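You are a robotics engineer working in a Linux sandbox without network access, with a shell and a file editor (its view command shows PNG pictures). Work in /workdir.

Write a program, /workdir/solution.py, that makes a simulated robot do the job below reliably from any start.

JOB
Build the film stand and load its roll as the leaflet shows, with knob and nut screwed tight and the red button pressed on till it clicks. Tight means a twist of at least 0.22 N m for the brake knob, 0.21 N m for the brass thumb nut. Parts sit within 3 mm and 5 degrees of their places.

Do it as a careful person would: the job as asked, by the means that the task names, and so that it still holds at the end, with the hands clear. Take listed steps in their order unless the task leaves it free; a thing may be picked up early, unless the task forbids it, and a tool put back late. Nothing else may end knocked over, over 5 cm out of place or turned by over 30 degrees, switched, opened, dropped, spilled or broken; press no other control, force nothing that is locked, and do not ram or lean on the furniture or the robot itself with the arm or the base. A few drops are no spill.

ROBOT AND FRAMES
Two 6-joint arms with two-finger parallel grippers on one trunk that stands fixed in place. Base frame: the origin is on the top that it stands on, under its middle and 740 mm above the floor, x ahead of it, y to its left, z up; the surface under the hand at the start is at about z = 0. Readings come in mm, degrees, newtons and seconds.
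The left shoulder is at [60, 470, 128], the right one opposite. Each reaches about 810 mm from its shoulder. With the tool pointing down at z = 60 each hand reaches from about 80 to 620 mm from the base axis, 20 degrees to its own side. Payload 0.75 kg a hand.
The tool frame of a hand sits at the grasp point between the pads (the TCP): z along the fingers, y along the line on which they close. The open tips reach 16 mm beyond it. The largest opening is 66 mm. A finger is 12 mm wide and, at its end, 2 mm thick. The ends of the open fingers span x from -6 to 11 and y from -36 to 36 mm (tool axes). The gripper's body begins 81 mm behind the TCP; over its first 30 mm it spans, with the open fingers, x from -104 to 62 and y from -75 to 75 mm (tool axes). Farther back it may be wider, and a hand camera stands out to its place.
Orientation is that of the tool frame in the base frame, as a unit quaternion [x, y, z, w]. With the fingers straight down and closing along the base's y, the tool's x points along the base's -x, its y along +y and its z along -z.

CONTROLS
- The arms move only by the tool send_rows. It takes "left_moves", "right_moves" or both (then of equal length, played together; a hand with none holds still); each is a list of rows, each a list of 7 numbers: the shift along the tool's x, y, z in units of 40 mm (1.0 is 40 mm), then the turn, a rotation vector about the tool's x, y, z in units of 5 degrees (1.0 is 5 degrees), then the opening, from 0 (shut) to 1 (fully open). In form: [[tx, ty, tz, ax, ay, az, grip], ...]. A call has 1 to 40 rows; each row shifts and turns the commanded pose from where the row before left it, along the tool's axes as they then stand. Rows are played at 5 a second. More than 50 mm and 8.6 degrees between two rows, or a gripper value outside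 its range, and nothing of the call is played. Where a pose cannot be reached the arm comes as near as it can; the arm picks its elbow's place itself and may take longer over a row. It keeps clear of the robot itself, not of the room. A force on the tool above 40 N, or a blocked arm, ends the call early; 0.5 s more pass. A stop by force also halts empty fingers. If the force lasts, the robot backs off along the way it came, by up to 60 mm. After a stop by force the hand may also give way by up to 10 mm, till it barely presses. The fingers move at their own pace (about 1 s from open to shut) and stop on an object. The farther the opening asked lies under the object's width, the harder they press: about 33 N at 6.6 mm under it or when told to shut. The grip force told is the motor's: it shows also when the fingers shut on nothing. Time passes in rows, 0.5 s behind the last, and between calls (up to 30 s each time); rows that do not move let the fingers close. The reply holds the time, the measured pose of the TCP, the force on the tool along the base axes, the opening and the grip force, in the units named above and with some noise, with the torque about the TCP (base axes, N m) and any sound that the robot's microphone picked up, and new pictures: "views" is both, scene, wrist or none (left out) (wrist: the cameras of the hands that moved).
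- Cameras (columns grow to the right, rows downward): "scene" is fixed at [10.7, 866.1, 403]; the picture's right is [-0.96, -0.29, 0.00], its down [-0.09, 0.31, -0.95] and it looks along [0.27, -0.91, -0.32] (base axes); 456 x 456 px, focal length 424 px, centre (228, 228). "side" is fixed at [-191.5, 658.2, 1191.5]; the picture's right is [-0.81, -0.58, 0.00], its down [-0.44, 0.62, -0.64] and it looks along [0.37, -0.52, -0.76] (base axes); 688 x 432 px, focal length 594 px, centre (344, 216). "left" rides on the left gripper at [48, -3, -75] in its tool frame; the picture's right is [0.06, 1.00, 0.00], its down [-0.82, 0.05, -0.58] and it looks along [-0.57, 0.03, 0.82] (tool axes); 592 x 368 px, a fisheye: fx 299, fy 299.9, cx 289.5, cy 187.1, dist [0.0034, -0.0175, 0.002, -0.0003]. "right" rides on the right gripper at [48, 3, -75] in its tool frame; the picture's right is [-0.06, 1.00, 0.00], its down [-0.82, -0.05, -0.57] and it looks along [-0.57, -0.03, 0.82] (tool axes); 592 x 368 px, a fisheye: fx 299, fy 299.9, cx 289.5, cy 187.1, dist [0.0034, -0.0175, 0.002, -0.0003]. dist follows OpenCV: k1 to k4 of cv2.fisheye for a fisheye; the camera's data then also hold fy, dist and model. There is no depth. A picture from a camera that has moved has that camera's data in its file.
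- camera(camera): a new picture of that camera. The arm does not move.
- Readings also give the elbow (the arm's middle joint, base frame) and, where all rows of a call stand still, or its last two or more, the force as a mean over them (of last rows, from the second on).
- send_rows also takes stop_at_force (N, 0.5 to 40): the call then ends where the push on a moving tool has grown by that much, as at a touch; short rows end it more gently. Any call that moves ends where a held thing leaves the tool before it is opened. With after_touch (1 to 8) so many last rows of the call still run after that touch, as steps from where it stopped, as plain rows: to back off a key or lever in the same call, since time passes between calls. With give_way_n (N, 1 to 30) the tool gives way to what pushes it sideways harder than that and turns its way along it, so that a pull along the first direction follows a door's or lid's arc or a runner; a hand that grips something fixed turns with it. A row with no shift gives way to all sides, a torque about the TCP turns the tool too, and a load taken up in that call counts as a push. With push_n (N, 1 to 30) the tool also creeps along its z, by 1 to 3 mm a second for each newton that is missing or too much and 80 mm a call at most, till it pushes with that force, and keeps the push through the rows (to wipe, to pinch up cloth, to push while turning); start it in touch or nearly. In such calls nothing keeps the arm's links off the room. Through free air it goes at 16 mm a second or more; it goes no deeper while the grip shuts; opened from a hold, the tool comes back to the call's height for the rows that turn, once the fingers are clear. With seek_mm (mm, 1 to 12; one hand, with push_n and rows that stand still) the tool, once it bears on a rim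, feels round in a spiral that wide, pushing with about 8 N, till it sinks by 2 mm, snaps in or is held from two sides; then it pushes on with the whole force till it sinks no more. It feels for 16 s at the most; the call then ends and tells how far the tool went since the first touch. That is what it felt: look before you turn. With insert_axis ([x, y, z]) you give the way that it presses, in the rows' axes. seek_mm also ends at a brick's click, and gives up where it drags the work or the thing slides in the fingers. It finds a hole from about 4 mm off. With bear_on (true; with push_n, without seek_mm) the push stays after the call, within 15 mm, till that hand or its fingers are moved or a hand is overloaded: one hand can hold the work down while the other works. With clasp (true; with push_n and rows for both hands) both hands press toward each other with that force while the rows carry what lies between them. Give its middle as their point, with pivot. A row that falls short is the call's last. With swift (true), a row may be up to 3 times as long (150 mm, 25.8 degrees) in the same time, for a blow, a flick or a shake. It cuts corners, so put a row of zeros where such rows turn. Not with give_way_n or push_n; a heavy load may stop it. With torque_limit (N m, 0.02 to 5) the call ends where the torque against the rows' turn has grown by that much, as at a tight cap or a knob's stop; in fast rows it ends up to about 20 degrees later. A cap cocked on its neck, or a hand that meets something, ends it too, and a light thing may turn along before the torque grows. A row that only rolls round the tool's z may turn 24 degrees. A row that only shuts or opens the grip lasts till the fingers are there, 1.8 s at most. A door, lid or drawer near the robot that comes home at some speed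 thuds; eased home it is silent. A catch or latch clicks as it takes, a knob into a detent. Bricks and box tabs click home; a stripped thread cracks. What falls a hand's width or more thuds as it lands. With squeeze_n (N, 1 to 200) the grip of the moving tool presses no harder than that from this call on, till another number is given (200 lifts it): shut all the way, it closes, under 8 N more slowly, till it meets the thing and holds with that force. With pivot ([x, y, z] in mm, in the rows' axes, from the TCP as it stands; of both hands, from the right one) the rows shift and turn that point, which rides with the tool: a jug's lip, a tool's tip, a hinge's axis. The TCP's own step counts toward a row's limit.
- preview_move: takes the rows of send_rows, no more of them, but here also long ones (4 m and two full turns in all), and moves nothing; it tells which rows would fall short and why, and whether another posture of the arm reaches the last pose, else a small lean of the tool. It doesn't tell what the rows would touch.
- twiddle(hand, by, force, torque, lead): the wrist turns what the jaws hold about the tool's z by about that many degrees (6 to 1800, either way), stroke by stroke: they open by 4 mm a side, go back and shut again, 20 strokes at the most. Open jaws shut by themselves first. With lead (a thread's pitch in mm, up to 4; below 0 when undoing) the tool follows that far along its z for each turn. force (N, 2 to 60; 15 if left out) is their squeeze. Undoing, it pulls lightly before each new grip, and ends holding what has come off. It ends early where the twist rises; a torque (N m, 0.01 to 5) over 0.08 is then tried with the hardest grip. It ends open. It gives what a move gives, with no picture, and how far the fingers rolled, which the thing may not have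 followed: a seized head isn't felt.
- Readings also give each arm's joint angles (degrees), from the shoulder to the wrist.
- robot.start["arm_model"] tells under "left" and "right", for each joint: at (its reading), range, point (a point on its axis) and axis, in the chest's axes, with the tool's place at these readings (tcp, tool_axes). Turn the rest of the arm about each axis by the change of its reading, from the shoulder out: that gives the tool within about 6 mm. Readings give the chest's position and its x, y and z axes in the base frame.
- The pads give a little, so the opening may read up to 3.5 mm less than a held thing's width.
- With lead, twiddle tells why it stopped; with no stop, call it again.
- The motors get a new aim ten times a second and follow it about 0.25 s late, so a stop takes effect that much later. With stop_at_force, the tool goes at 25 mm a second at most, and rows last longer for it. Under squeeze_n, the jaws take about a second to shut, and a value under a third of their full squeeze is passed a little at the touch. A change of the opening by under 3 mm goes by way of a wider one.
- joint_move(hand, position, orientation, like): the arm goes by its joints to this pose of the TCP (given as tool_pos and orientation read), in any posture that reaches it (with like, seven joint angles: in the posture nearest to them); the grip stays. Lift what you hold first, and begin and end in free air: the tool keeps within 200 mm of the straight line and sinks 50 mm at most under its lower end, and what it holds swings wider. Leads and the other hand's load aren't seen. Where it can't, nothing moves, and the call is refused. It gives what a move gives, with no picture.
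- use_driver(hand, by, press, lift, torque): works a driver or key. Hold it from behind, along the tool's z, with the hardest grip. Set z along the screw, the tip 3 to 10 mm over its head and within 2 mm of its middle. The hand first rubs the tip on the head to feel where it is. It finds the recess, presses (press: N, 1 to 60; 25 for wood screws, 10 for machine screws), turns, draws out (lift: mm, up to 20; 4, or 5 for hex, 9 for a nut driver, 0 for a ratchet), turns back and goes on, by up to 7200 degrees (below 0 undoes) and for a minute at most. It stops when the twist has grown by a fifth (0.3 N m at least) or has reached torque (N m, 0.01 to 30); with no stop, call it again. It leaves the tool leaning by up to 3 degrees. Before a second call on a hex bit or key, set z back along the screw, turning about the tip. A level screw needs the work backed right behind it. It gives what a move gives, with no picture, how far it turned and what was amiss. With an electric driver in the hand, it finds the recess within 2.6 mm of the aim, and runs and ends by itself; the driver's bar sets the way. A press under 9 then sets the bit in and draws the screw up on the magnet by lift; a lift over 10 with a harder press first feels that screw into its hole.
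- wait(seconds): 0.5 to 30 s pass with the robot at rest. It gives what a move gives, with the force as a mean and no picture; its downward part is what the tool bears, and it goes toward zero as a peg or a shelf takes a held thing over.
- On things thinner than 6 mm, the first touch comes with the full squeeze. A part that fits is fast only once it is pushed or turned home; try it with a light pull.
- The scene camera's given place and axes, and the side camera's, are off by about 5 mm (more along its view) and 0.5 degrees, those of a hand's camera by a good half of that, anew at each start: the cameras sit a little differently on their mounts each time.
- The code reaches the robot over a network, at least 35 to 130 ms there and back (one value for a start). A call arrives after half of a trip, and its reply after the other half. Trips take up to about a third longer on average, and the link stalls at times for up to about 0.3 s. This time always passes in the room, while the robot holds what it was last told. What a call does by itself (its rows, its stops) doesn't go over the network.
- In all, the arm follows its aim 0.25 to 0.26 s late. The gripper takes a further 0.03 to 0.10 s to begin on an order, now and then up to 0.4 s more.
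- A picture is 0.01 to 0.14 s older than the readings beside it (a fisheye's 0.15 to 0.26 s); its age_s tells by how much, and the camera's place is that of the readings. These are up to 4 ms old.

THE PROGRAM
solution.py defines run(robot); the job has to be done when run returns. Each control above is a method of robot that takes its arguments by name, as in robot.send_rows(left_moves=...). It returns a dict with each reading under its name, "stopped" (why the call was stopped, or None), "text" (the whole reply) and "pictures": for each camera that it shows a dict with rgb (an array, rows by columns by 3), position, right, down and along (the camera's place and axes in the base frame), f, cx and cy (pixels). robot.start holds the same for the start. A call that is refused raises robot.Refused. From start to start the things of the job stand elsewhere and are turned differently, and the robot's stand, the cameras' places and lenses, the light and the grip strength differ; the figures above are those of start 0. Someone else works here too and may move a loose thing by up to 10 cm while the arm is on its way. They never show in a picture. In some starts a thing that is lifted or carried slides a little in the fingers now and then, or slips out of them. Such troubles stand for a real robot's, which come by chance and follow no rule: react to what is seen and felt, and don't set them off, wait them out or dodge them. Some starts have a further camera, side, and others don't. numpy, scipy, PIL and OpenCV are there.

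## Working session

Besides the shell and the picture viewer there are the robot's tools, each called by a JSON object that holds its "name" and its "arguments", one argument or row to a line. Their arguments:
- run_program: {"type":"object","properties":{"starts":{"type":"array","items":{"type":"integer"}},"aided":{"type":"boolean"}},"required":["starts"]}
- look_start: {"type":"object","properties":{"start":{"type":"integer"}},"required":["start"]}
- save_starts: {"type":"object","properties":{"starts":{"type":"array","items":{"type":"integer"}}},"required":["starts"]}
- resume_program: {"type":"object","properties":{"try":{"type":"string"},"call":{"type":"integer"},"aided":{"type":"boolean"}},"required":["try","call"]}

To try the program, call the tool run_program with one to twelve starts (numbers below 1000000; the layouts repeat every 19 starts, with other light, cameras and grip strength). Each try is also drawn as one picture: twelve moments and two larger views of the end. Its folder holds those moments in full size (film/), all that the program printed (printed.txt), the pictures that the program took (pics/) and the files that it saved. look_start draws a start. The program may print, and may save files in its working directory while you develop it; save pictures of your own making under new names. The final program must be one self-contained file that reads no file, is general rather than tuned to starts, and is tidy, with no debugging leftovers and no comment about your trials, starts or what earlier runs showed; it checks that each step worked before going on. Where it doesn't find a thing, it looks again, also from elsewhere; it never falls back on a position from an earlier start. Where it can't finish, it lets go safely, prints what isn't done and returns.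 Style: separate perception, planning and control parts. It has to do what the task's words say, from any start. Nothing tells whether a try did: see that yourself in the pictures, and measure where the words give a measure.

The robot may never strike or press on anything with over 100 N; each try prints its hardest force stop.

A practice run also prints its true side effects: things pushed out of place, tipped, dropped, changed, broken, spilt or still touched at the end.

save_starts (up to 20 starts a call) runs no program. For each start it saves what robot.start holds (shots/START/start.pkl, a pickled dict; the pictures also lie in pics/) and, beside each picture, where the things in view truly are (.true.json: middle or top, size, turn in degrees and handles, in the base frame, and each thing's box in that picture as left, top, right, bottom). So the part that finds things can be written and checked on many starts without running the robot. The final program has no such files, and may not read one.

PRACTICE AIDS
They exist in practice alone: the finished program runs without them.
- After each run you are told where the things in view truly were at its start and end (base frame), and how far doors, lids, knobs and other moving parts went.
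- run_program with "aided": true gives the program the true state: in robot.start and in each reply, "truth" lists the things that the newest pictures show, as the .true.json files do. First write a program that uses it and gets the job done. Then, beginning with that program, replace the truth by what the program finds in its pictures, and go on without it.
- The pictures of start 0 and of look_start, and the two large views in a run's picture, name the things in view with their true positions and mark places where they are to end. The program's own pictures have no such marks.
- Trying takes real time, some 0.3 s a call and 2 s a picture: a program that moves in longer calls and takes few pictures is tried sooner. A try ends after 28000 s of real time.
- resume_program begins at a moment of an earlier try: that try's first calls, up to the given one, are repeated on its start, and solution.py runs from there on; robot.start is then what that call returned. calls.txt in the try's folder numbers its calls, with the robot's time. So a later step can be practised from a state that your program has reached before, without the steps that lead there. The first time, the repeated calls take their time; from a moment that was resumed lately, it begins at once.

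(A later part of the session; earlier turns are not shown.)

```bash
cd /workdir && ls runs | tail -5 && cut -c1-230 runs/019_start7/trace.txt
```

```text
018_start7
019_start5
019_start6
019_start7
019_start8
   find_parts n34 brake disc [ 264.3 -143.3   16.1] t0; collar [ 240.5 -228.2   21.2] t1; lower core plug [539.5 323.   20.9] t21; film roll [ 455.3 -147.2   52.7] t0; upper core plug [265.2 -26.2  25.4] t0; guide roller [314.1 12
CP 34 advance brake disc t 44.4 cpu 35 14:05:54
   plan left b-24 h12 c4.2 
   close_in n38 ok brake disc [ 264.2 -144.3   15.9] t0 true ([261.0, -147.0, 16.0], 0)
   grip n42 w 42.9/44.0 miss [-0.3 -0.9  0.6]
   fit_load n46 0.92 b-25 h12 moved [-0.4 -0.1  0.4 -0.3  0.3 -0. ] reg True true ([405.0, 41.0, 164.0], 1)
   settle n50 miss [ 1.   0.7 -1. ]
   enter n51 True off [  1.3  -1.7 119.5] fit 125.2 F [ 1.2 -2.5 13.2]
   release n52 [ 5.  -5.5 32.9] [ 4.5 -5.4  7.8]
CP 55 advance brake disc t 116.2 cpu 42 14:07:20
   find_on_rod n57 None true ([403.0, 40.0, 30.0], 0)
   find_on_rod n60 0.0 true ([403.0, 40.0, 30.0], 0)
CP 60 advance collar t 124.8 cpu 43 14:07:33
   plan right b-12 h10 c2.9 
   close_in n64 ok collar [ 240.  -227.9   21.3] t1 true ([236.0, -231.0, 20.0], 0)
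   grip n68 w 22.8/24.0 miss [ 0.4 -0.4 -1.5]
   fit_load n72 0.75 b-12 h9 moved [ 0.9  0.   0.8  0.   0.3 -0. ] reg True true ([404.0, -39.0, 175.0], 1)
   settle n74 miss [ 0.2 -0.  -3.2]
   enter n75 True off [-0.5  0.5 96. ] fit 107.0 F [11.7 15.8  3.4]
   release n76 [ 0.3  0.4 35.8] [2.6 1.4 4. ]
CP 79 advance collar t 168.8 cpu 51 14:08:33
   find_on_rod n81 0.0 true ([403.0, -39.0, 34.0], 0)
CP 81 advance lower core plug t 169.9 cpu 51 14:08:35
   plan left b-12 h20 c2.8 
   close_in n85 ok lower core plug [539.4 322.8  21.2] t21 true ([542.0, 316.0, 21.0], 21)
   grip n89 w 35.7/37.4 miss [-1.1  0.1 -1. ]
   fit_load n93 0.80 b-12 h18 moved [ 0.1 -0.1  0.8 -0.2 -0.1 -0. ] reg True true ([404.0, 38.0, 171.0], 1)
   settle n97 miss [ 0.1 -0.  -2.2]
   enter n98 True off [  0.   -0.6 107.3] fit 117.2 F [ 12.2 -14.3   4. ]
   release n99 [ 0.5  0.1 16.7] [ 2.8 -2.6  7.8]
CP 102 advance lower core plug t 211.5 cpu 52 14:09:41
   find_on_rod n104 0.0 true ([403.0, 40.0, 46.0], 0)
CP 104 advance film roll t 212.6 cpu 53 14:09:44
   plan right b36 h71 c4.3 
   close_in n108 ok film roll [ 455.5 -147.1   53.5] t0 true ([452.0, -153.0, 52.0], 0)
   settle n114 miss [ 0.7 -0.8  1.2]
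   grip n115 w 57.0/57.6 miss [ 0.6 -0.9  0.6]
   fit_load n119 0.87 b36 h72 moved [-0.   0.   0.5 -0.   0.2  0. ] reg True true ([402.0, 39.0, 197.0], 1)
   settle n124 miss [1.5 0.8 0.6]
   enter n125 True off [1.3 1.1 4.6] fit 15.0 F [0.9 1.2 5. ]
   release n127 [1.  0.6 1.3] [7.4 9.7 2.9]
CP 130 advance film roll t 270.5 cpu 63 14:11:22
   find_on_rod n132 0.0 true ([404.0, 41.0, 82.0], 0)
CP 132 advance upper core plug t 271.6 cpu 63 14:11:25
   plan left b-12 h12 c2.0 
   close_in n136 ok upper core plug [265.4 -27.6  24.4] t0 true ([264.0, -30.0, 25.0], 0)
   grip n140 w 52.8/56.0 miss [-0.6 -0.2  0.2]
   fit_load n144 0.93 b-12 h12 moved [-0.8 -0.2  0.1 -0.6 -0.   0. ] reg True true ([405.0, 42.0, 176.0], 1)
   settle n148 miss [ 0.4 -0.4 -0.2]
   enter n149 True off [ 0.6 -0.6 34.5] fit 44.2 F [ 12.  -16.1   3.6]
   release n150 [ 0.5 -0.7 25.1] [-3.4  4.8  8.9]
CP 153 advance upper core plug t 312.7 cpu 66 14:12:33
   find_on_rod n155 25.5 true ([404.0, 40.0, 144.0], 0)
CP 155 advance upper core plug t 313.8 cpu 66 14:12:36
   grip n162 w 52.2/56.0 miss [-1.   0.7 -3.9]
   release n163 [-0.2  0.  12. ] [ 2.9 -3.5  6.4]
CP 166 advance upper core plug t 328.5 cpu 67 14:13:03
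   find_on_rod n168 0.0 true ([404.0, 40.0, 119.0], 0)
CP 168 advance guide roller t 329.6 cpu 67 14:13:05
   plan right b-24 h49 c1.8 
   close_in n172 ok guide roller [314.7 123.4  55.5] t0 true ([315.0, 119.0, 56.0], 0)
   grip n176 w 26.7/28.0 miss [ 0.3 -1.2  0.9]
   fit_load n180 0.76 b-24 h49 moved [-0.5  1.2  0.9  1.4  0.  -0. ] reg True true ([401.0, -39.0, 207.0], 1)
   settle n182 miss [ 0.4  0.2 -3.5]
   enter n183 True off [ 0.3 -0.3 77.3] fit 91.0 F [3.9 4.2 4.6]
   release n185 [-0.5  0.4  0.2] [1.  2.7 8.4]
CP 188 advance guide roller t 371.2 cpu 70 14:14:10
   find_on_rod n190 0.0 true ([403.0, -40.0, 86.0], 0)
CP 190 advance bridge bar t 372.3 cpu 70 14:14:12
   plan right b-24 h12 c2.9 
   close_in n193 ok bridge bar [ 464.5 -283.2   17.1] t0 true ([459.0, -289.0, 17.0], 0)
   grip n197 w 27.0/28.0 miss [ 0.3 -0.3 -1.1]
   fit_load n201 0.80 b-24 h11 moved [-0.  -0.2  0.9 -0.3  0.1  0.1] reg True true ([402.0, 0.0, 168.0], 1)
   settle n202 miss [-0.4  0.5 -2.8]
   enter n203 True off [-0.2  0.3  6.6] fit 18.2 F [13.3 13.8  2.8]
   release n205 [-1.   0.5 -0.6] [12.9 17.1  8.3]
CP 208 advance bridge bar t 404.7 cpu 71 14:15:02
   find_on_rod n210 0.0 true ([402.0, 1.0, 137.0], 1)
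CP 210 advance brake knob t 405.8 cpu 71 14:15:05
   plan left b-12 h18 c1.8 
   close_in n214 ok brake knob [396.1 348.6  10.3] t11 true ([399.0, 343.0, 13.0], 11)
   grip n218 w 35.1/37.0 miss [-1.8 -0.5 -1.9]
   fit_load n222 0.96 b-13 h15 moved [-1.2 -0.1  2.1 -0.4  0.7  0. ] reg True true ([402.0, 41.0, 180.0], 1)
   settle n224 miss [ 0.1  0.4 -2.7]
   enter n225 True off [-0.2 -1.1  5.7] fit 8.2 F [ 12.5 -14.9   8.6]
   release n227 [-0.6 -0.4  5.6] [-10.3  12.3  -1.9]
CP 230 advance brake knob t 444.2 cpu 72 14:16:04
   find_on_rod n232 5.0 true ([403.0, 40.0, 160.0], 0)
CP 232 advance brake knob t 445.3 cpu 73 14:16:06
   settle n242 miss [ 0.4  0.4 -0.6]
   twist_on n245 0.06 q6 157 w 35.1 z 21.7
   settle n252 miss [-0.3 -0.8 -1.8]
   twist_on n255 0.09 q6 157 w 35.1 z 21.8
   settle n261 miss [ 0.5 -0.3 -2. ]
   twist_on n264 0.05 q6 157 w 35.1 z 20.0
   settle n270 miss [ 0.4 -0.7 -1.7]
   twist_on n273 0.09 q6 157 w 35.1 z 22.5
   settle n280 miss [-0.5  0.2 -2. ]
   twist_on n283 0.08 q6 157 w 35.1 z 20.0
   settle n289 miss [-0.2 -0.5 -1.9]
   twist_on n292 0.09 q6 157 w 35.1 z 23.8
   settle n299 miss [ 0.2 -0.1 -0.9]
   twist_on n302 0.07 q6 158 w 35.1 z 25.2
   settle n309 miss [ 0.3  0.  -1.8]
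   [311 send_rows stopped: stopped in row 12 (left hand): the torque grew by the amount asked; the commanded pose is now the measured one heard: None]
   twist_on n312 0.25 q6 33 w 35.1 z 20.8
   twist_on n313 0.22 q6 38 w 35.1 z 20.8
   twist_on n314 0.21 q6 43 w 35.1 z 20.8
   twist_on n315 0.24 q6 48 w 35.1 z 20.8
   twist_on n316 0.29 q6 53 w 35.1 z 20.7
   twist_on n317 0.31 q6 58 w 35.1 z 20.7
   twist_on n318 0.36 q6 62 w 35.1 z 20.7
   twist_on n319 0.32 q6 68 w 35.1 z 20.7
   twist_on n320 0.44 q6 72 w 35.1 z 20.7
   twist_on n321 0.38 q6 77 w 35.1 z 20.7
CP 324 advance brake knob t 620.9 cpu 73 14:21:57
   find_on_rod n326 0.0 true ([403.0, 41.0, 153.0], 0)
CP 326 advance brass thumb nut t 622.0 cpu 73 14:21:59
   plan right b-12 h14 c2.2 
   close_in n330 ok brass thumb nut [ 271.5 -359.5    7.9] t0 true ([265.0, -362.0, 8.0], 0)
   grip n334 w 29.1/29.4 miss [-0.2  0.1 -1.2]
   fit_load n338 0.89 b-12 h12 moved [-0.  -0.   0.5  0.1  0.1  0. ] reg True true ([405.0, -42.0, 173.0], 0)
   settle n340 miss [-0.2  0.1 -1.9]
   enter n341 True off [0.2 0.5 6.6] fit 8.2 F [13.8 15.8  9.7]
   release n343 [-0.1  0.3  7. ] [ 9.4 11.9 15.3]
CP 346 advance brass thumb nut t 660.9 cpu 76 14:22:56
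   find_on_rod n348 6.2 true ([403.0, -40.0, 157.0], 0)
CP 348 advance brass thumb nut t 662.0 cpu 77 14:22:59
RECOVER n348 <run_path>.Trouble: no hand can turn it
CP 351 advance brass thumb nut t 667.1 cpu 77 14:23:04
RECOVER n351 <run_path>.Trouble: no hand can turn it
CP 354 advance brass thumb nut t 671.4 cpu 77 14:23:07
RECOVER n354 <run_path>.Trouble: no hand can turn it
CP 356 advance brass thumb nut t 674.3 cpu 77 14:23:10
RECOVER n356 <run_path>.Trouble: no hand can turn it
CP 358 advance brass thumb nut t 676.6 cpu 78 14:23:13
RECOVER n358 <run_path>.Trouble: no hand can turn it
CP 360 advance brass thumb nut t 679.0 cpu 78 14:23:15
RECOVER n360 <run_path>.Trouble: no hand can turn it
CP 362 advance brass thumb nut t 681.2 cpu 78 14:23:17
RECOVER n362 <run_path>.Trouble: no hand can turn it
END n365 cpu 78 MB 194 14:23:23
```

View /workdir/runs/019_start8/film.png

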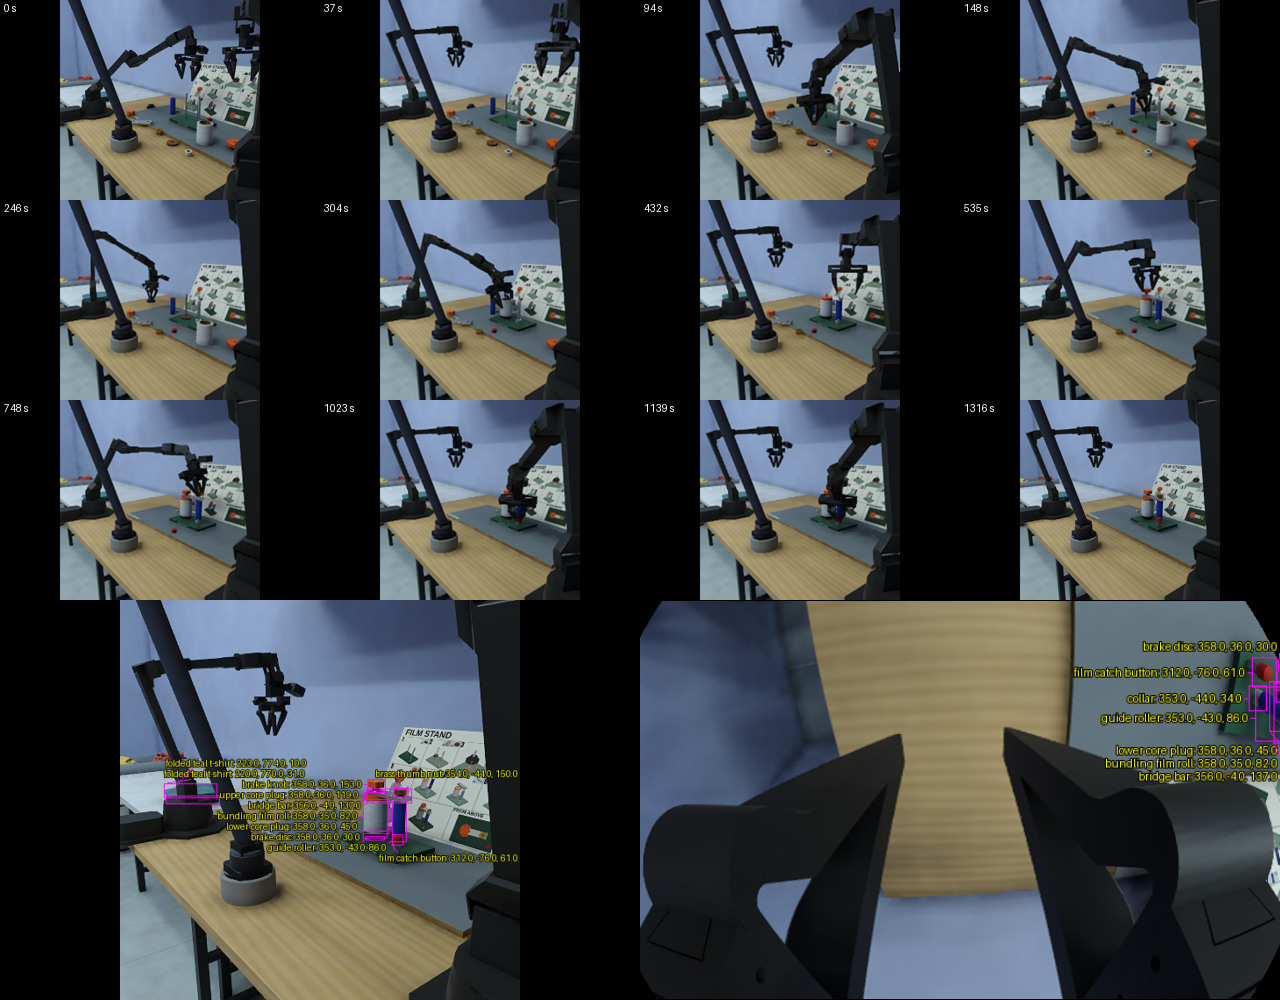

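```bash
cd /workdir && cut -c1-200 runs/019_start8/trace.txt | grep -v "^   settle" | awk 'NR<12 || /brake knob/{p=1} p||NR<12' | head -190
```

```text
   find_parts n34 brake disc [156.4 -90.2   4.3] t0; collar [ 143.2 -190.2    8.2] t0; lower core plug [376.8 370.6  11.5] t0; film roll [ 240.  -173.6   52.3] t0; upper core plug [ 287.4 -270.7   24.
CP 34 move_aside red button t 45.0 cpu 29 14:05:49
   plan right b-12 h15 c2.8 STOP [219.5 -27.7  12. ]
   close_in n37 ok red button [443.7 -28.6  20.2] t0 true ([442.0, -31.0, 21.0], 0)
   grip n41 w 21.1/22.0 miss [ 0.5 -1.2 -0.5]
   fit_load n45 0.98 b-12 h14 moved [-0.5 -0.   0.6 -0.1  0.5  0. ] reg True true ([215.0, -30.0, 55.0], 0)
   release n47 [-96.4  44.1 -40. ] [ 0.4  1.3 12.4]
CP 50 advance brake disc t 102.8 cpu 49 14:07:09
   plan left b-12 h11 c3.7 
   close_in n54 ok brake disc [157.  -90.    3.9] t0 true ([155.0, -91.0, 4.0], 0)
   grip n61 w 42.8/44.0 miss [ 0.5  1.5 -1.3]
   fit_load n65 0.90 b-13 h9 moved [-0.2  0.   0.2  0.1  0.5 -0. ] reg True true ([353.0, 41.0, 163.0], 0)
   enter n67 True off [  0.4   0.9 113. ] fit 125.2 F [-0.5  0.7  4.3]
   release n68 [ 0.7 -1.3 34.3] [ 2.6 -4.1 12.1]
CP 71 advance brake disc t 153.4 cpu 57 14:08:16
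   find_on_rod n73 0.0 true ([353.0, 40.0, 30.0], 0)
CP 73 advance collar t 154.5 cpu 57 14:08:19
   plan right b-12 h12 c3.0 
   close_in n77 ok collar [ 143.  -189.7    8.2] t0 true ([141.0, -191.0, 8.0], 0)
   grip n81 w 22.8/24.0 miss [ 1.5 -1.2 -0.8]
   fit_load n85 0.63 b-13 h11 moved [-0.7  0.   0.5 -0.   0.9  0. ] reg True true ([351.0, -40.0, 176.0], 0)
   seek n93 [-0.6  0.2 31.8] ['the right tool went since the first touch: [3.1, -0.2, -72.2]']
   enter n93 True off [-0.6  0.2 31.8] fit 107.0 F [-2.2 -9.6  5.7]
   release n95 [-0.2  1.5 31.7] [ 9.1 13.9  0.8]
CP 98 advance collar t 227.1 cpu 67 14:10:51
   find_on_rod n100 0.0 true ([353.0, -40.0, 34.0], 0)
CP 100 advance lower core plug t 228.2 cpu 67 14:10:54
   plan left b0 h18 c2.6 
   close_in n104 ok lower core plug [377.1 370.9  11.4] t0 true ([377.0, 369.0, 12.0], 0)
   grip n108 w 35.4/37.4 miss [-0.1  0.4 -1.3]
   fit_load n112 0.67 b-0 h17 moved [ 0.4 -0.   1.  -0.2 -0.   0. ] reg True true ([351.0, 39.0, 179.0], 0)
   enter n114 True off [ -0.5   0.1 102.9] fit 117.2 F [ 13.3 -19.2   4.3]
   release n115 [-0.   0.3 18.2] [ 0.2 -0.3  4.2]
CP 118 advance lower core plug t 265.2 cpu 69 14:11:55
   find_on_rod n120 0.0 true ([353.0, 40.0, 46.0], 0)
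CP 120 advance film roll t 266.4 cpu 69 14:11:58
   plan left b-36 h43 c1.9 
   close_in n123 ok film roll [ 239.8 -173.1   52.9] t0 true ([238.0, -175.0, 52.0], 0)
   grip n127 w 57.1/57.6 miss [-0.1 -0.3  1.6]
   fit_load n131 0.67 b-36 h45 moved [-0.1  0.  -0.4  0.   0.2  0. ] reg True true ([353.0, 40.0, 199.0], 1)
   enter n137 True off [-0.9  0.5  2. ] fit 15.0 F [ 1.8 -1.2  3.7]
   release n139 [-0.1 -0.8  0.6] [-4.2  5.4  6.4]
CP 142 advance film roll t 308.6 cpu 74 14:13:11
   find_on_rod n144 0.0 true ([353.0, 39.0, 82.0], 0)
CP 144 advance upper core plug t 309.7 cpu 74 14:13:14
   plan right b-24 h24 c2.7 
   close_in n148 ok upper core plug [ 287.  -271.1   24.7] t0 true ([285.0, -272.0, 25.0], 0)
   grip n152 w 53.4/56.0 miss [-1.4 -0.6  0.2]
   fit_load n156 0.92 b-24 h24 moved [-0.3 -0.   0.5  0.   0.3  0. ] reg True true ([353.0, 39.0, 180.0], 0)
   enter n158 True off [-0.5  0.9 27.3] fit 44.2 F [11.2 17.7  2.1]
   release n160 [-0.3  1.1 -0.1] [-0.4 -1.1  7.3]
CP 163 advance upper core plug t 350.0 cpu 80 14:14:20
   find_on_rod n165 0.0 true ([353.0, 39.0, 119.0], 0)
CP 165 advance guide roller t 351.1 cpu 80 14:14:22
   plan left b-24 h71 c2.4 
   close_in n169 ok guide roller [378.1 168.4  55.5] t0 true ([377.0, 166.0, 56.0], 0)
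   grip n173 w 26.9/28.0 miss [ 0.6 -0.3  0.8]
   fit_load n177 0.96 b-24 h72 moved [-1.9 -0.3 -0.1 -0.3  0.5 -0. ] reg True true ([351.0, -38.0, 210.0], 0)
   [185 send_rows stopped: stopped in row 2 (left hand): it sank and bears again, or is held from two sides; the commanded pose is now the measured one heard: None]
   seek n185 [-2.3  5.1 65.5] ['the left tool went since the first touch: [-6.6, 0.2, -24.3]']
   enter n185 True off [-2.3  5.1 65.5] fit 91.0 F [ 10.3 -17.6   7.6]
   release n188 [ 0.1  0.7 -3.6] [-4.5  7.2  2. ]
CP 191 advance guide roller t 420.3 cpu 85 14:17:08
   find_on_rod n193 None true ([353.0, -39.0, 86.0], 0)
   find_on_rod n197 0.0 true ([353.0, -39.0, 86.0], 0)
CP 197 advance bridge bar t 431.6 cpu 85 14:17:22
   plan left b-12 h9 c2.5 
   close_in n201 REPLAN bridge bar [171.8 158.5  13.3] t13 true ([171.0, 157.0, 14.0], 14)
CP 201 advance bridge bar t 441.2 cpu 86 14:17:33
   plan right b-24 h10 c2.7 
   close_in n205 ok bridge bar [171.1 158.9  12.8] t13 true ([171.0, 157.0, 14.0], 14)
   grip n209 w 27.2/28.0 miss [-1.4  1.6  1.2]
   fit_load n213 0.82 b-25 h11 moved [-0.  -0.5  1.2 -0.4 -0.  -0.1] reg True true ([350.0, -1.0, 166.0], 1)
   enter n218 True off [0.  1.1 3.8] fit 18.2 F [1.4 2.2 4.7]
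   release n220 [ 0.3  0.6 -0.9] [ 9.8 12.6  7. ]
CP 223 advance bridge bar t 482.6 cpu 87 14:18:35
   find_on_rod n225 0.0 true ([354.0, 0.0, 137.0], 0)
CP 225 advance brake knob t 483.7 cpu 87 14:18:38
   plan left b0 h11 c1.2 
   close_in n229 REPLAN brake knob [193.4 294.1  21.8] t0 true ([193.0, 293.0, 23.0], 0)
CP 229 advance brake knob t 494.7 cpu 87 14:18:50
   plan left b0 h11 c1.0 
   close_in n232 ok brake knob [194.  294.2  21.1] t0 true ([193.0, 293.0, 23.0], 0)
   grip n236 w 35.4/37.0 miss [ 0.5 -0.7 -1.1]
   fit_load n240 0.88 b-1 h9 moved [ 0.   0.   0.9 -0.5  1.2  0.2] reg True true ([352.0, 41.0, 180.0], 2)
   enter n244 True off [ 0.1 -0.4  5.8] fit 8.2 F [ 14.  -18.7   9.7]
   release n246 [0.  0.5 5.9] [-7.6 11.2 -1.1]
CP 249 advance brake knob t 525.4 cpu 88 14:19:42
   find_on_rod n251 5.1 true ([353.0, 40.0, 160.0], 0)
CP 251 advance brake knob t 526.6 cpu 88 14:19:44
   twist_on n263 0.03 q6 157 w 35.4 z 21.4
   twist_on n274 0.06 q6 157 w 35.4 z 22.3
   twist_on n283 0.07 q6 158 w 35.4 z 20.6
   twist_on n292 0.05 q6 158 w 35.4 z 20.5
   twist_on n301 0.08 q6 158 w 35.4 z 20.2
   twist_on n311 0.08 q6 158 w 35.4 z 21.3
   twist_on n320 0.04 q6 157 w 35.4 z 23.1
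   [329 send_rows stopped: stopped in row 12 (left hand): the torque grew by the amount asked; the commanded pose is now the measured one heard: None]
   twist_on n330 0.19 q6 26 w 35.4 z 21.6
   twist_on n331 0.29 q6 31 w 35.4 z 21.6
   twist_on n332 0.28 q6 36 w 35.4 z 21.5
   twist_on n333 0.30 q6 40 w 35.4 z 21.6
   twist_on n334 0.33 q6 45 w 35.4 z 21.5
   twist_on n335 0.35 q6 50 w 35.4 z 21.6
   twist_on n336 0.36 q6 55 w 35.4 z 21.5
   twist_on n337 0.37 q6 60 w 35.4 z 21.6
   twist_on n338 0.39 q6 65 w 35.4 z 21.6
   twist_on n339 0.40 q6 69 w 35.4 z 21.6
   twist_on n340 0.38 q6 75 w 35.4 z 21.6
   twist_on n341 0.44 q6 79 w 35.4 z 21.6
CP 344 advance brake knob t 705.9 cpu 89 14:25:40
   find_on_rod n346 0.0 true ([353.0, 41.0, 153.0], 0)
CP 346 advance brass thumb nut t 707.0 cpu 89 14:25:43
   plan left b-24 h14 c2.6 
   close_in n349 ok brass thumb nut [172.7  17.    9.9] t23 true ([171.0, 16.0, 10.0], 23)
   grip n353 w 28.2/29.4 miss [ 0.9  0.7 -1.4]
   fit_load n357 0.99 b-25 h12 moved [-0.7  0.   0.6  0.3  1.  -0. ] reg True true ([354.0, -40.0, 174.0], 1)
   [361 send_rows stopped: stopped in row 2 (left hand): it sank and bears again, or is held from two sides; the commanded pose is now the measured one heard: None]
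   seek n361 [ 0.1 -1.8  4.9] ['the left tool went since the first touch: [-1.9, 0.8, -3.8]']
   enter n361 True off [ 0.1 -1.8  4.9] fit 8.2 F [ 0.7 -0.9  0.8]
   release n364 [-0.2 -0.7  4.6] [  9.6 -15.   14.4]
CP 367 advance brass thumb nut t 754.3 cpu 95 14:27:31
   find_on_rod n369 6.5 true ([353.0, -39.0, 157.0], 0)
CP 369 advance brass thumb nut t 755.4 cpu 95 14:27:34
   twist_on n384 0.04 q6 157 w 28.2 z 20.3
   twist_on n395 0.09 q6 158 w 28.6 z 23.2
   twist_on n404 0.06 q6 158 w 28.2 z 20.3
   twist_on n415 0.02 q6 158 w 28.2 z 20.4
   twist_on n425 0.05 q6 157 w 28.2 z 20.5
   twist_on n434 0.06 q6 158 w 28.2 z 22.7
   twist_on n444 0.10 q6 157 w 28.2 z 20.5
   [455 send_rows stopped: stopped in row 11 (right hand): the torque grew by the amount asked; the commanded pose is now the measured one heard: None]
   twist_on n456 0.19 q6 3 w 28.2 z 22.6
   twist_on n457 0.37 q6 7 w 28.6 z 22.3
   twist_on n458 0.34 q6 12 w 28.6 z 22.3
   twist_on n459 0.41 q6 17 w 28.9 z 22.1
   twist_on n460 0.17 q6 24 w 28.6 z 22.5
   twist_on n461 0.35 q6 27 w 28.2 z 22.6
   twist_on n462 0.35 q6 32 w 27.9 z 22.5
   twist_on n463 0.45 q6 37 w 27.9 z 22.5
CP 466 advance brass thumb nut t 945.5 cpu 96 14:33:40
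   find_on_rod n468 0.0 true ([354.0, -43.0, 150.0], 0)
CP 468 advance red button t 946.6 cpu 96 14:33:43
   plan right b-12 h13 c2.2 
   close_in n471 ok red button [218.1 -28.7  20.2] t0 true ([216.0, -31.0, 21.0], 0)
   grip n475 w 21.1/22.0 miss [ 0.2  1.4 -0.2]
   fit_load n479 0.86 b-12 h12 moved [-0.2  0.   1.2  0.1  0.1 -0. ] reg True true ([315.0, -77.0, 82.0], 0)
   enter n481 True off [-1.   1.1  0.3] fit 9.0 F [-0.2  2.1  7.1]
   [484 send_rows stopped: None heard: snap]
   release n487 [-1.4  1.  -1.1] [ 4.9  7.9 19.1]
CP 490 advance red button t 981.5 cpu 100 14:34:46
   find_on_rod n492 0.0 true ([313.0, -76.0, 61.0], 0)
CP 492 advance red button t 982.6 cpu 100 14:34:48
   grip n499 w 20.7/22.0 miss [-0.7  1.4  0.8]
   release n505 [-0.6  1.7 -0.2] [ 5.1 10.6 26.7]
CP 508 advance red button t 1005.6 cpu 103 14:35:35
   find_on_rod n510 0.0 true ([313.0, -76.0, 61.0], 0)
CP 510 advance red button t 1006.8 cpu 104 14:35:38
   grip n517 w 20.7/22.0 miss [0.6 2.5 0.8]
   release n523 [-1.3  1.3 -1. ] [ 4.6  4.5 24.8]
CP 526 advance red button t 1028.9 cpu 107 14:36:24
   find_on_rod n528 0.0 true ([312.0, -76.0, 61.0], 0)
CP 528 advance red button t 1030.1 cpu 107 14:36:27
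   grip n535 w 20.7/22.0 miss [0.9 2.5 1. ]
   release n541 [-0.8  1.2 -0. ] [11.2 16.6 14.1]
CP 544 advance red button t 1052.2 cpu 110 14:37:11
   find_on_rod n546 0.0 true ([312.0, -76.0, 61.0], 0)
CP 546 advance red button t 1053.4 cpu 110 14:37:14
   grip n553 w 20.7/22.0 miss [-2.8  0.5 -1.4]
   release n559 [-1.   1.6 -0.3] [ -7.8 -10.4  19.9]
CP 562 advance red button t 1075.5 cpu 113 14:37:56
   find_on_rod n564 0.0 true ([312.0, -76.0, 61.0], 0)
CP 564 advance red button t 1076.7 cpu 114 14:37:59
   grip n571 w 20.4/22.0 miss [ 0.5  2.1 -1.7]
   [572 send_rows stopped: None heard: pop]
   [577 send_rows stopped: None heard: snap]
   release n577 [-0.6  1.  -0.4] [ 8.3 13.7 10.2]
   [578 joint_move stopped: None heard: pop]
   [579 send_rows stopped: None heard: snap]
CP 580 advance red button t 1099.2 cpu 117 14:38:42
   find_on_rod n582 0.0 true ([313.0, -76.0, 61.0], 0)
CP 582 advance red button t 1100.3 cpu 117 14:38:45
   grip n589 w 20.7/22.0 miss [ 0.3  1.8 -0.3]
   release n595 [0.2 1.6 0.4] [ 8.3 15.7 14.9]
CP 598 advance red button t 1122.7 cpu 120 14:39:32
   find_on_rod n600 0.0 true ([312.0, -76.0, 61.0], 0)
CP 600 advance red button t 1123.8 cpu 120 14:39:34
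   grip n607 w 20.7/22.0 miss [-0.3  1.2  1.2]
   release n613 [0.1 1.2 0.1] [ 2.3  2.9 22.8]
CP 616 advance red button t 1145.8 cpu 124 14:40:21
```

```bash
cd /workdir && cut -c1-200 runs/019_start5/trace.txt | grep -v "^   settle" | awk '/twist_on/{n++; if(n%2==0) next} {print}' | cut -c1-170 | head -230
```

```text
   find_parts n34 brake disc [352.3 234.7  16.1] t0; collar [ 324.1 -326.7   20. ] t0; lower core plug [228.9 266.7  23.4] t0; film roll [ 215.  -283.3   52. ] t0; upper 
CP 34 advance brake disc t 43.3 cpu 21 14:05:36
   plan left b0 h10 c3.5 
   close_in n38 ok brake disc [352.3 234.5  16.1] t0 true ([353.0, 235.0, 16.0], 0)
   grip n42 w 41.9/44.0 miss [ 0.6  0.4 -0.7]
   fit_load n46 0.95 b0 h9 moved [ 0.1  0.1  1.5 -0.1  0.  -0. ] reg True true ([353.0, 41.0, 174.0], 1)
   enter n49 True off [  0.4   0.2 111.6] fit 125.2 F [ 15.4 -21.4   4.2]
   release n50 [ 0.8  0.2 36.1] [ 2.6 -0.9  5.1]
CP 53 advance brake disc t 101.8 cpu 27 14:06:48
   find_on_rod n55 0.0 true ([353.0, 40.0, 30.0], 0)
CP 55 advance collar t 102.9 cpu 27 14:06:50
   plan right b0 h12 c2.5 
   close_in n59 ok collar [ 324.1 -326.6   20. ] t0 true ([325.0, -326.0, 20.0], 0)
   grip n63 w 23.0/24.0 miss [ 0.7  0.4 -0.8]
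   fit_load n67 0.82 b-0 h11 moved [-0.2  0.1  0.6 -0.   0.4  0. ] reg True true ([353.0, -40.0, 174.0], 0)
   enter n70 True off [-0.5  0.3 96.1] fit 107.0 F [12.5 18.2  4.4]
   release n71 [-0.2  0.1 36.9] [2.6 3.4 5.8]
CP 74 advance collar t 142.6 cpu 33 14:07:47
   find_on_rod n76 0.0 true ([353.0, -40.0, 34.0], 0)
CP 76 advance lower core plug t 143.7 cpu 33 14:07:50
   plan left b0 h18 c2.6 
   close_in n80 ok lower core plug [229.1 266.9  23.3] t0 true ([230.0, 267.0, 24.0], 0)
   grip n84 w 36.1/37.4 miss [ 0.1 -0.4 -0.3]
   [85 send_rows stopped: stopped in row 6 (left hand): the held thing left the tool; the commanded pose is now the measured one heard: None]
RECOVER n85 <run_path>.Trouble: it has slipped out of the fingers
CP 88 advance lower core plug t 166.2 cpu 35 14:08:14
   find_parts n91 lower core plug [227.5 264.6  23.8] t0
CP 91 advance lower core plug t 170.2 cpu 36 14:08:21
   plan left b0 h18 c2.6 
   close_in n94 ok lower core plug [227.5 264.5  23.5] t0 true ([228.0, 265.0, 24.0], 0)
   grip n98 w 36.1/37.4 miss [-0.1 -0.5 -1.3]
   fit_load n102 0.78 b-0 h18 moved [ 0.1  0.  -0.2 -0.1  0.   0. ] reg True true ([354.0, 41.0, 177.0], 0)
   enter n104 True off [ 0.2 -0.8 99.9] fit 117.2 F [ 14.3 -21.    4.9]
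   release n105 [ 0.7  1.  17.9] [ 1.9 -1.5  5.1]
CP 108 advance lower core plug t 200.3 cpu 38 14:09:03
   find_on_rod n110 0.0 true ([353.0, 40.0, 46.0], 0)
CP 110 advance film roll t 201.3 cpu 38 14:09:06
   plan right b-24 h62 c2.3 
   close_in n114 ok film roll [ 215.1 -284.7   53.1] t0 true ([216.0, -283.0, 52.0], 0)
   grip n118 w 57.5/57.6 miss [-0.8 -0.1 -1. ]
   fit_load n122 0.69 b-24 h61 moved [ 0.3 -0.3  0.8 -0.4  0.   0. ] reg True true ([352.0, 40.0, 203.0], 0)
   enter n127 True off [ 0.7 -0.3  2.4] fit 15.0 F [1.4 1.7 4.2]
   release n129 [0.6 0.5 0.6] [-3.7 -5.9  9.9]
CP 132 advance film roll t 247.1 cpu 43 14:10:28
   find_on_rod n134 0.0 true ([354.0, 40.0, 82.0], 0)
CP 134 advance upper core plug t 248.1 cpu 43 14:10:31
   plan right b-24 h24 c2.5 
   close_in n137 ok upper core plug [ 508.  -261.7   12.5] t0 true ([510.0, -261.0, 13.0], 0)
   grip n141 w 53.6/56.0 miss [2.4 1.1 0.8]
   fit_load n145 0.95 b-24 h25 moved [-0.6  0.2 -0.7  0.1 -0.2  0. ] reg True true ([353.0, 40.0, 178.0], 0)
   enter n148 True off [-1.  -0.1 32.7] fit 44.2 F [10.2 16.6  4.4]
   release n150 [-0.3  0.3  0. ] [ -7.9 -13.3   0.7]
CP 153 advance upper core plug t 284.4 cpu 48 14:11:34
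   find_on_rod n155 0.0 true ([353.0, 41.0, 119.0], 0)
CP 155 advance guide roller t 285.4 cpu 48 14:11:36
   plan left b-24 h71 c2.5 
   close_in n159 ok guide roller [409.7 355.9  43.9] t0 true ([410.0, 356.0, 44.0], 0)
   grip n163 w 26.7/28.0 miss [-0.5  0.9 -1.4]
   fit_load n167 0.93 b-24 h69 moved [-0.5 -0.4  0.9 -0.3  0.1  0. ] reg True true ([350.0, -41.0, 210.0], 0)
   seek n175 [ 0.8  4.3 87.6] ['the left tool went since the first touch: [-4.2, 4.4, -2.5]']
   enter n175 False off [ 0.8  4.3 87.6] fit 91.0 F [ 4.6 -4.9  9.4]
   fit_load n180 0.89 b-22 h66 moved [ 2.5  0.   2.8  0.1 -2.3 -0. ] reg True true ([354.0, -40.0, 212.0], 2)
   seek n188 [ 2.6  2.  87.9] ['the left tool went since the first touch: [-2.6, 3.2, -2.6]']
   enter n188 False off [ 2.6  2.  87.9] fit 91.0 F [ 6.1 -9.  18.9]
   fit_load n193 0.91 b-22 h64 moved [-1.  -0.2  2.5 -0.2  0.7  0. ] reg True true ([352.0, -40.0, 212.0], 1)
   [201 send_rows stopped: stopped in row 2 (left hand): it sank and bears again, or is held from two sides; the commanded pose is now the measured one heard: None]
   seek n201 [ 0.7 -0.7 89. ] ['the left tool went since the first touch: [3.9, 1.7, -20.4]']
   enter n201 False off [ 0.7 -0.7 89. ] fit 91.0 F [  9.7 -17.6   6.8]
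   fit_load n206 0.93 b-24 h63 moved [-1.8  0.1  0.8  0.1  1.6  0. ] reg True true ([353.0, -40.0, 203.0], 2)
   enter n209 True off [-0.  -0.5 77.5] fit 91.0 F [ 11.7 -20.6   4.9]
   release n211 [0.6 0.5 0.9] [-0.9  2.3  8.7]
CP 214 advance guide roller t 416.9 cpu 54 14:17:11
   find_on_rod n216 0.0 true ([353.0, -40.0, 86.0], 0)
CP 216 advance bridge bar t 418.0 cpu 54 14:17:14
   plan left b-12 h11 c2.0 
   close_in n219 ok bridge bar [203.3  82.7  16.4] t0 true ([204.0, 83.0, 17.0], 0)
   grip n223 w 27.4/28.0 miss [0.2 0.4 0.1]
   [224 send_rows stopped: stopped in row 6 (left hand): the held thing left the tool; the commanded pose is now the measured one heard: None]
RECOVER n224 <run_path>.Trouble: it has slipped out of the fingers
CP 227 advance bridge bar t 434.6 cpu 55 14:17:34
   find_parts n231 bridge bar [202.8  82.9  17. ] t0
CP 231 advance bridge bar t 444.9 cpu 58 14:17:49
   plan left b-12 h12 c2.3 
   close_in n235 ok bridge bar [203.4  82.8  16.4] t0 true ([204.0, 83.0, 17.0], 0)
   grip n239 w 27.4/28.0 miss [ 0.8  0.4 -0. ]
   fit_load n243 0.69 b-12 h16 moved [-0.  -0.2 -3.4  0.5 -0.1 -0.3] reg True true ([352.0, -1.0, 167.0], 1)
   enter n246 True off [-0.   0.1  4.2] fit 18.2 F [ 14.9 -21.5   3.7]
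   release n248 [-0.1  0.7 -0.1] [ 12.9 -18.5   6.4]
CP 251 advance bridge bar t 481.8 cpu 58 14:18:42
   find_on_rod n253 0.0 true ([353.0, 0.0, 137.0], 0)
CP 253 advance brake knob t 482.9 cpu 59 14:18:45
   plan left b-12 h11 c2.0 
   close_in n256 ok brake knob [386.5 135.7  22. ] t0 true ([387.0, 137.0, 23.0], 0)
   grip n260 w 35.4/37.0 miss [ 0.1 -0.5 -0.6]
   fit_load n264 0.93 b-12 h10 moved [-0.5  0.1  0.5  0.1  0.3  0.1] reg True true ([352.0, 40.0, 178.0], 1)
   enter n266 True off [-0.2 -0.5  5.6] fit 8.2 F [ 5.1 -5.1 15. ]
   release n268 [-0.3 -0.4  5.6] [ 3.8 -5.4 12.6]
CP 271 advance brake knob t 508.8 cpu 60 14:19:30
   find_on_rod n273 5.3 true ([353.0, 40.0, 160.0], 0)
CP 273 advance brake knob t 509.9 cpu 61 14:19:33
   twist_on n284 0.11 q6 157 w 35.4 z 22.8
   twist_on n302 0.05 q6 157 w 35.6 z 21.3
   twist_on n320 0.07 q6 158 w 35.6 z 21.0
   twist_on n339 0.08 q6 158 w 35.6 z 21.1
   [347 send_rows stopped: stopped in row 8 (left hand): the torque grew by the amount asked; the commanded pose is now the measured one heard: None]
   twist_on n349 0.23 q6 -32 w 35.6 z 21.6
   twist_on n351 0.26 q6 -22 w 35.6 z 21.5
   twist_on n353 0.34 q6 -13 w 35.6 z 21.4
   twist_on n355 0.35 q6 -3 w 35.6 z 21.3
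   twist_on n357 0.45 q6 7 w 35.6 z 21.3
CP 360 advance brake knob t 674.7 cpu 61 14:25:04
   find_on_rod n362 0.0 true ([354.0, 43.0, 153.0], 0)
CP 362 advance brass thumb nut t 675.8 cpu 61 14:25:07
   plan right b0 h11 c1.4 
   close_in n366 ok brass thumb nut [ 241.5 -213.5   19.3] t0 true ([243.0, -212.0, 20.0], 0)
   grip n370 w 28.5/29.4 miss [-0.1 -0.9 -1. ]
RECOVER n371 <run_path>.Trouble: it has slipped out of the fingers
CP 374 advance brass thumb nut t 697.4 cpu 62 14:25:34
   find_parts n377 brass thumb nut [ 242.4 -213.    19.7] t0
CP 377 advance brass thumb nut t 701.0 cpu 63 14:25:39
   plan right b0 h11 c1.5 
   close_in n380 ok brass thumb nut [ 241.9 -213.6   19.3] t0 true ([244.0, -212.0, 20.0], 0)
   grip n384 w 28.5/29.4 miss [-0.3 -0.6 -0.1]
   fit_load n388 0.72 b0 h13 moved [-0.1  0.  -2.2 -0.  -0.2 -0. ] reg True true ([353.0, -40.0, 173.0], 0)
   enter n392 True off [2.  0.1 6.3] fit 8.2 F [14.8 20.4  9.5]
   release n394 [ 1.5 -0.3  6.7] [10.2 14.9 15.5]
CP 397 advance brass thumb nut t 729.5 cpu 64 14:26:29
   find_on_rod n399 5.8 true ([356.0, -38.0, 157.0], 0)
CP 399 advance brass thumb nut t 730.6 cpu 64 14:26:32
   twist_on n423 0.04 q6 157 w 28.5 z 22.5
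   twist_on n447 0.08 q6 158 w 29.0 z 23.2
   twist_on n471 0.05 q6 157 w 29.2 z 22.3
   [494 send_rows stopped: stopped in row 16 (right hand): the torque grew by the amount asked; the commanded pose is now the measured one heard: None]
   twist_on n495 0.34 q6 78 w 28.5 z 22.6
   twist_on n497 0.25 q6 88 w 29.0 z 22.6
   [499 send_rows stopped: stopped in row 4 (right hand): the torque grew by the amount asked; the commanded pose is now the measured one heard: None]
   twist_on n500 0.11 q6 133 w 21.9 z 22.8
RECOVER n512 <run_path>.Trouble: the fingers did not close on it
CP 515 advance brass thumb nut t 943.0 cpu 65 14:34:49
   find_on_rod n517 None true ([361.0, -56.0, 150.0], 0)
   find_on_rod n520 None true ([361.0, -56.0, 150.0], 0)
   find_on_rod n523 None true ([361.0, -56.0, 150.0], 0)
   find_on_rod n526 None true ([361.0, -56.0, 150.0], 0)
RECOVER n526 <run_path>.Trouble: it does not show on its rod
CP 528 advance brass thumb nut t 959.5 cpu 66 14:35:12
   find_parts n531 brass thumb nut MISSING
   find_parts n535 brass thumb nut [330.3 -89.3  35.2] t1
CP 535 advance brass thumb nut t 975.0 cpu 68 14:35:31
   plan right b-24 h17 c3.1 
   find_parts n539 brass thumb nut MISSING
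   close_in n539 REPLAN brass thumb nut MISSING true ([361.0, -56.0, 150.0], 0)
CP 539 advance brass thumb nut t 992.7 cpu 76 14:35:58
   find_parts n542 brass thumb nut MISSING
   find_parts n545 brass thumb nut [416.6 102.8  29.4] t49
CP 545 advance brass thumb nut t 1007.0 cpu 79 14:36:17
   plan left b24 h14 c3.7 
   find_parts n549 brass thumb nut MISSING
   close_in n549 REPLAN brass thumb nut MISSING true ([361.0, -56.0, 150.0], 0)
CP 549 advance brass thumb nut t 1023.6 cpu 86 14:36:41
   find_parts n552 brass thumb nut MISSING
   find_parts n555 brass thumb nut MISSING
   find_parts n558 brass thumb nut MISSING
   find_parts n562 brass thumb nut MISSING
   find_parts n566 brass thumb nut MISSING
   find_parts n569 brass thumb nut MISSING
   find_parts n573 brass thumb nut MISSING
   find_parts n577 brass thumb nut MISSING
   find_parts n581 brass thumb nut MISSING
   find_parts n585 brass thumb nut [408.2 166.3  28.5] t127
CP 585 advance brass thumb nut t 1112.5 cpu 104 14:38:30
   plan left b-110 h2 c9.3 STOP [219.    6.4  22.2]
   find_parts n589 brass thumb nut MISSING
   close_in n589 REPLAN brass thumb nut MISSING true ([361.0, -56.0, 150.0], 0)
CP 589 advance brass thumb nut t 1136.6 cpu 116 14:39:03
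   find_parts n592 brass thumb nut MISSING
   find_parts n595 brass thumb nut MISSING
   find_parts n598 brass thumb nut MISSING
   find_parts n601 brass thumb nut MISSING
   find_parts n605 brass thumb nut MISSING
   find_parts n609 brass thumb nut MISSING
   find_parts n613 brass thumb nut MISSING
   find_parts n617 brass thumb nut MISSING
   find_parts n621 brass thumb nut MISSING
   find_parts n625 brass thumb nut MISSING
RECOVER n626 <run_path>.Trouble: there is no clear route
CP 629 advance brass thumb nut t 1235.7 cpu 134 14:40:57
   find_parts n633 brass thumb nut MISSING
   find_parts n636 brass thumb nut MISSING
   find_parts n639 brass thumb nut MISSING
   find_parts n642 brass thumb nut MISSING
   find_parts n646 brass thumb nut MISSING
   find_parts n650 brass thumb nut MISSING
   find_parts n654 brass thumb nut MISSING
   find_parts n658 brass thumb nut MISSING
   find_parts n662 brass thumb nut MISSING
   find_parts n666 brass thumb nut MISSING
RECOVER n667 <run_path>.Trouble: there is no clear route
CP 670 advance brass thumb nut t 1334.9 cpu 151 14:42:42
   find_parts n674 brass thumb nut MISSING
   find_parts n677 brass thumb nut MISSING
   find_parts n680 brass thumb nut MISSING
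   find_parts n683 brass thumb nut MISSING
   find_parts n687 brass thumb nut MISSING
   find_parts n691 brass thumb nut MISSING
   find_parts n695 brass thumb nut MISSING
   find_parts n699 brass thumb nut MISSING
   find_parts n703 brass thumb nut MISSING
   find_parts n707 brass thumb nut MISSING
RECOVER n708 <run_path>.Trouble: there is no clear route
CP 711 advance brass thumb nut t 1433.9 cpu 168 14:44:21
   find_parts n715 brass thumb nut MISSING
   find_parts n718 brass thumb nut MISSING
   find_parts n721 brass thumb nut MISSING
   find_parts n724 brass thumb nut MISSING
   find_parts n728 brass thumb nut MISSING
   find_parts n732 brass thumb nut MISSING
   find_parts n736 brass thumb nut MISSING
   find_parts n740 brass thumb nut MISSING
   find_parts n744 brass thumb nut MISSING
   find_parts n748 brass thumb nut MISSING
RECOVER n749 <run_path>.Trouble: there is no clear route
END n753 cpu 185 MB 192 14:45:58
```

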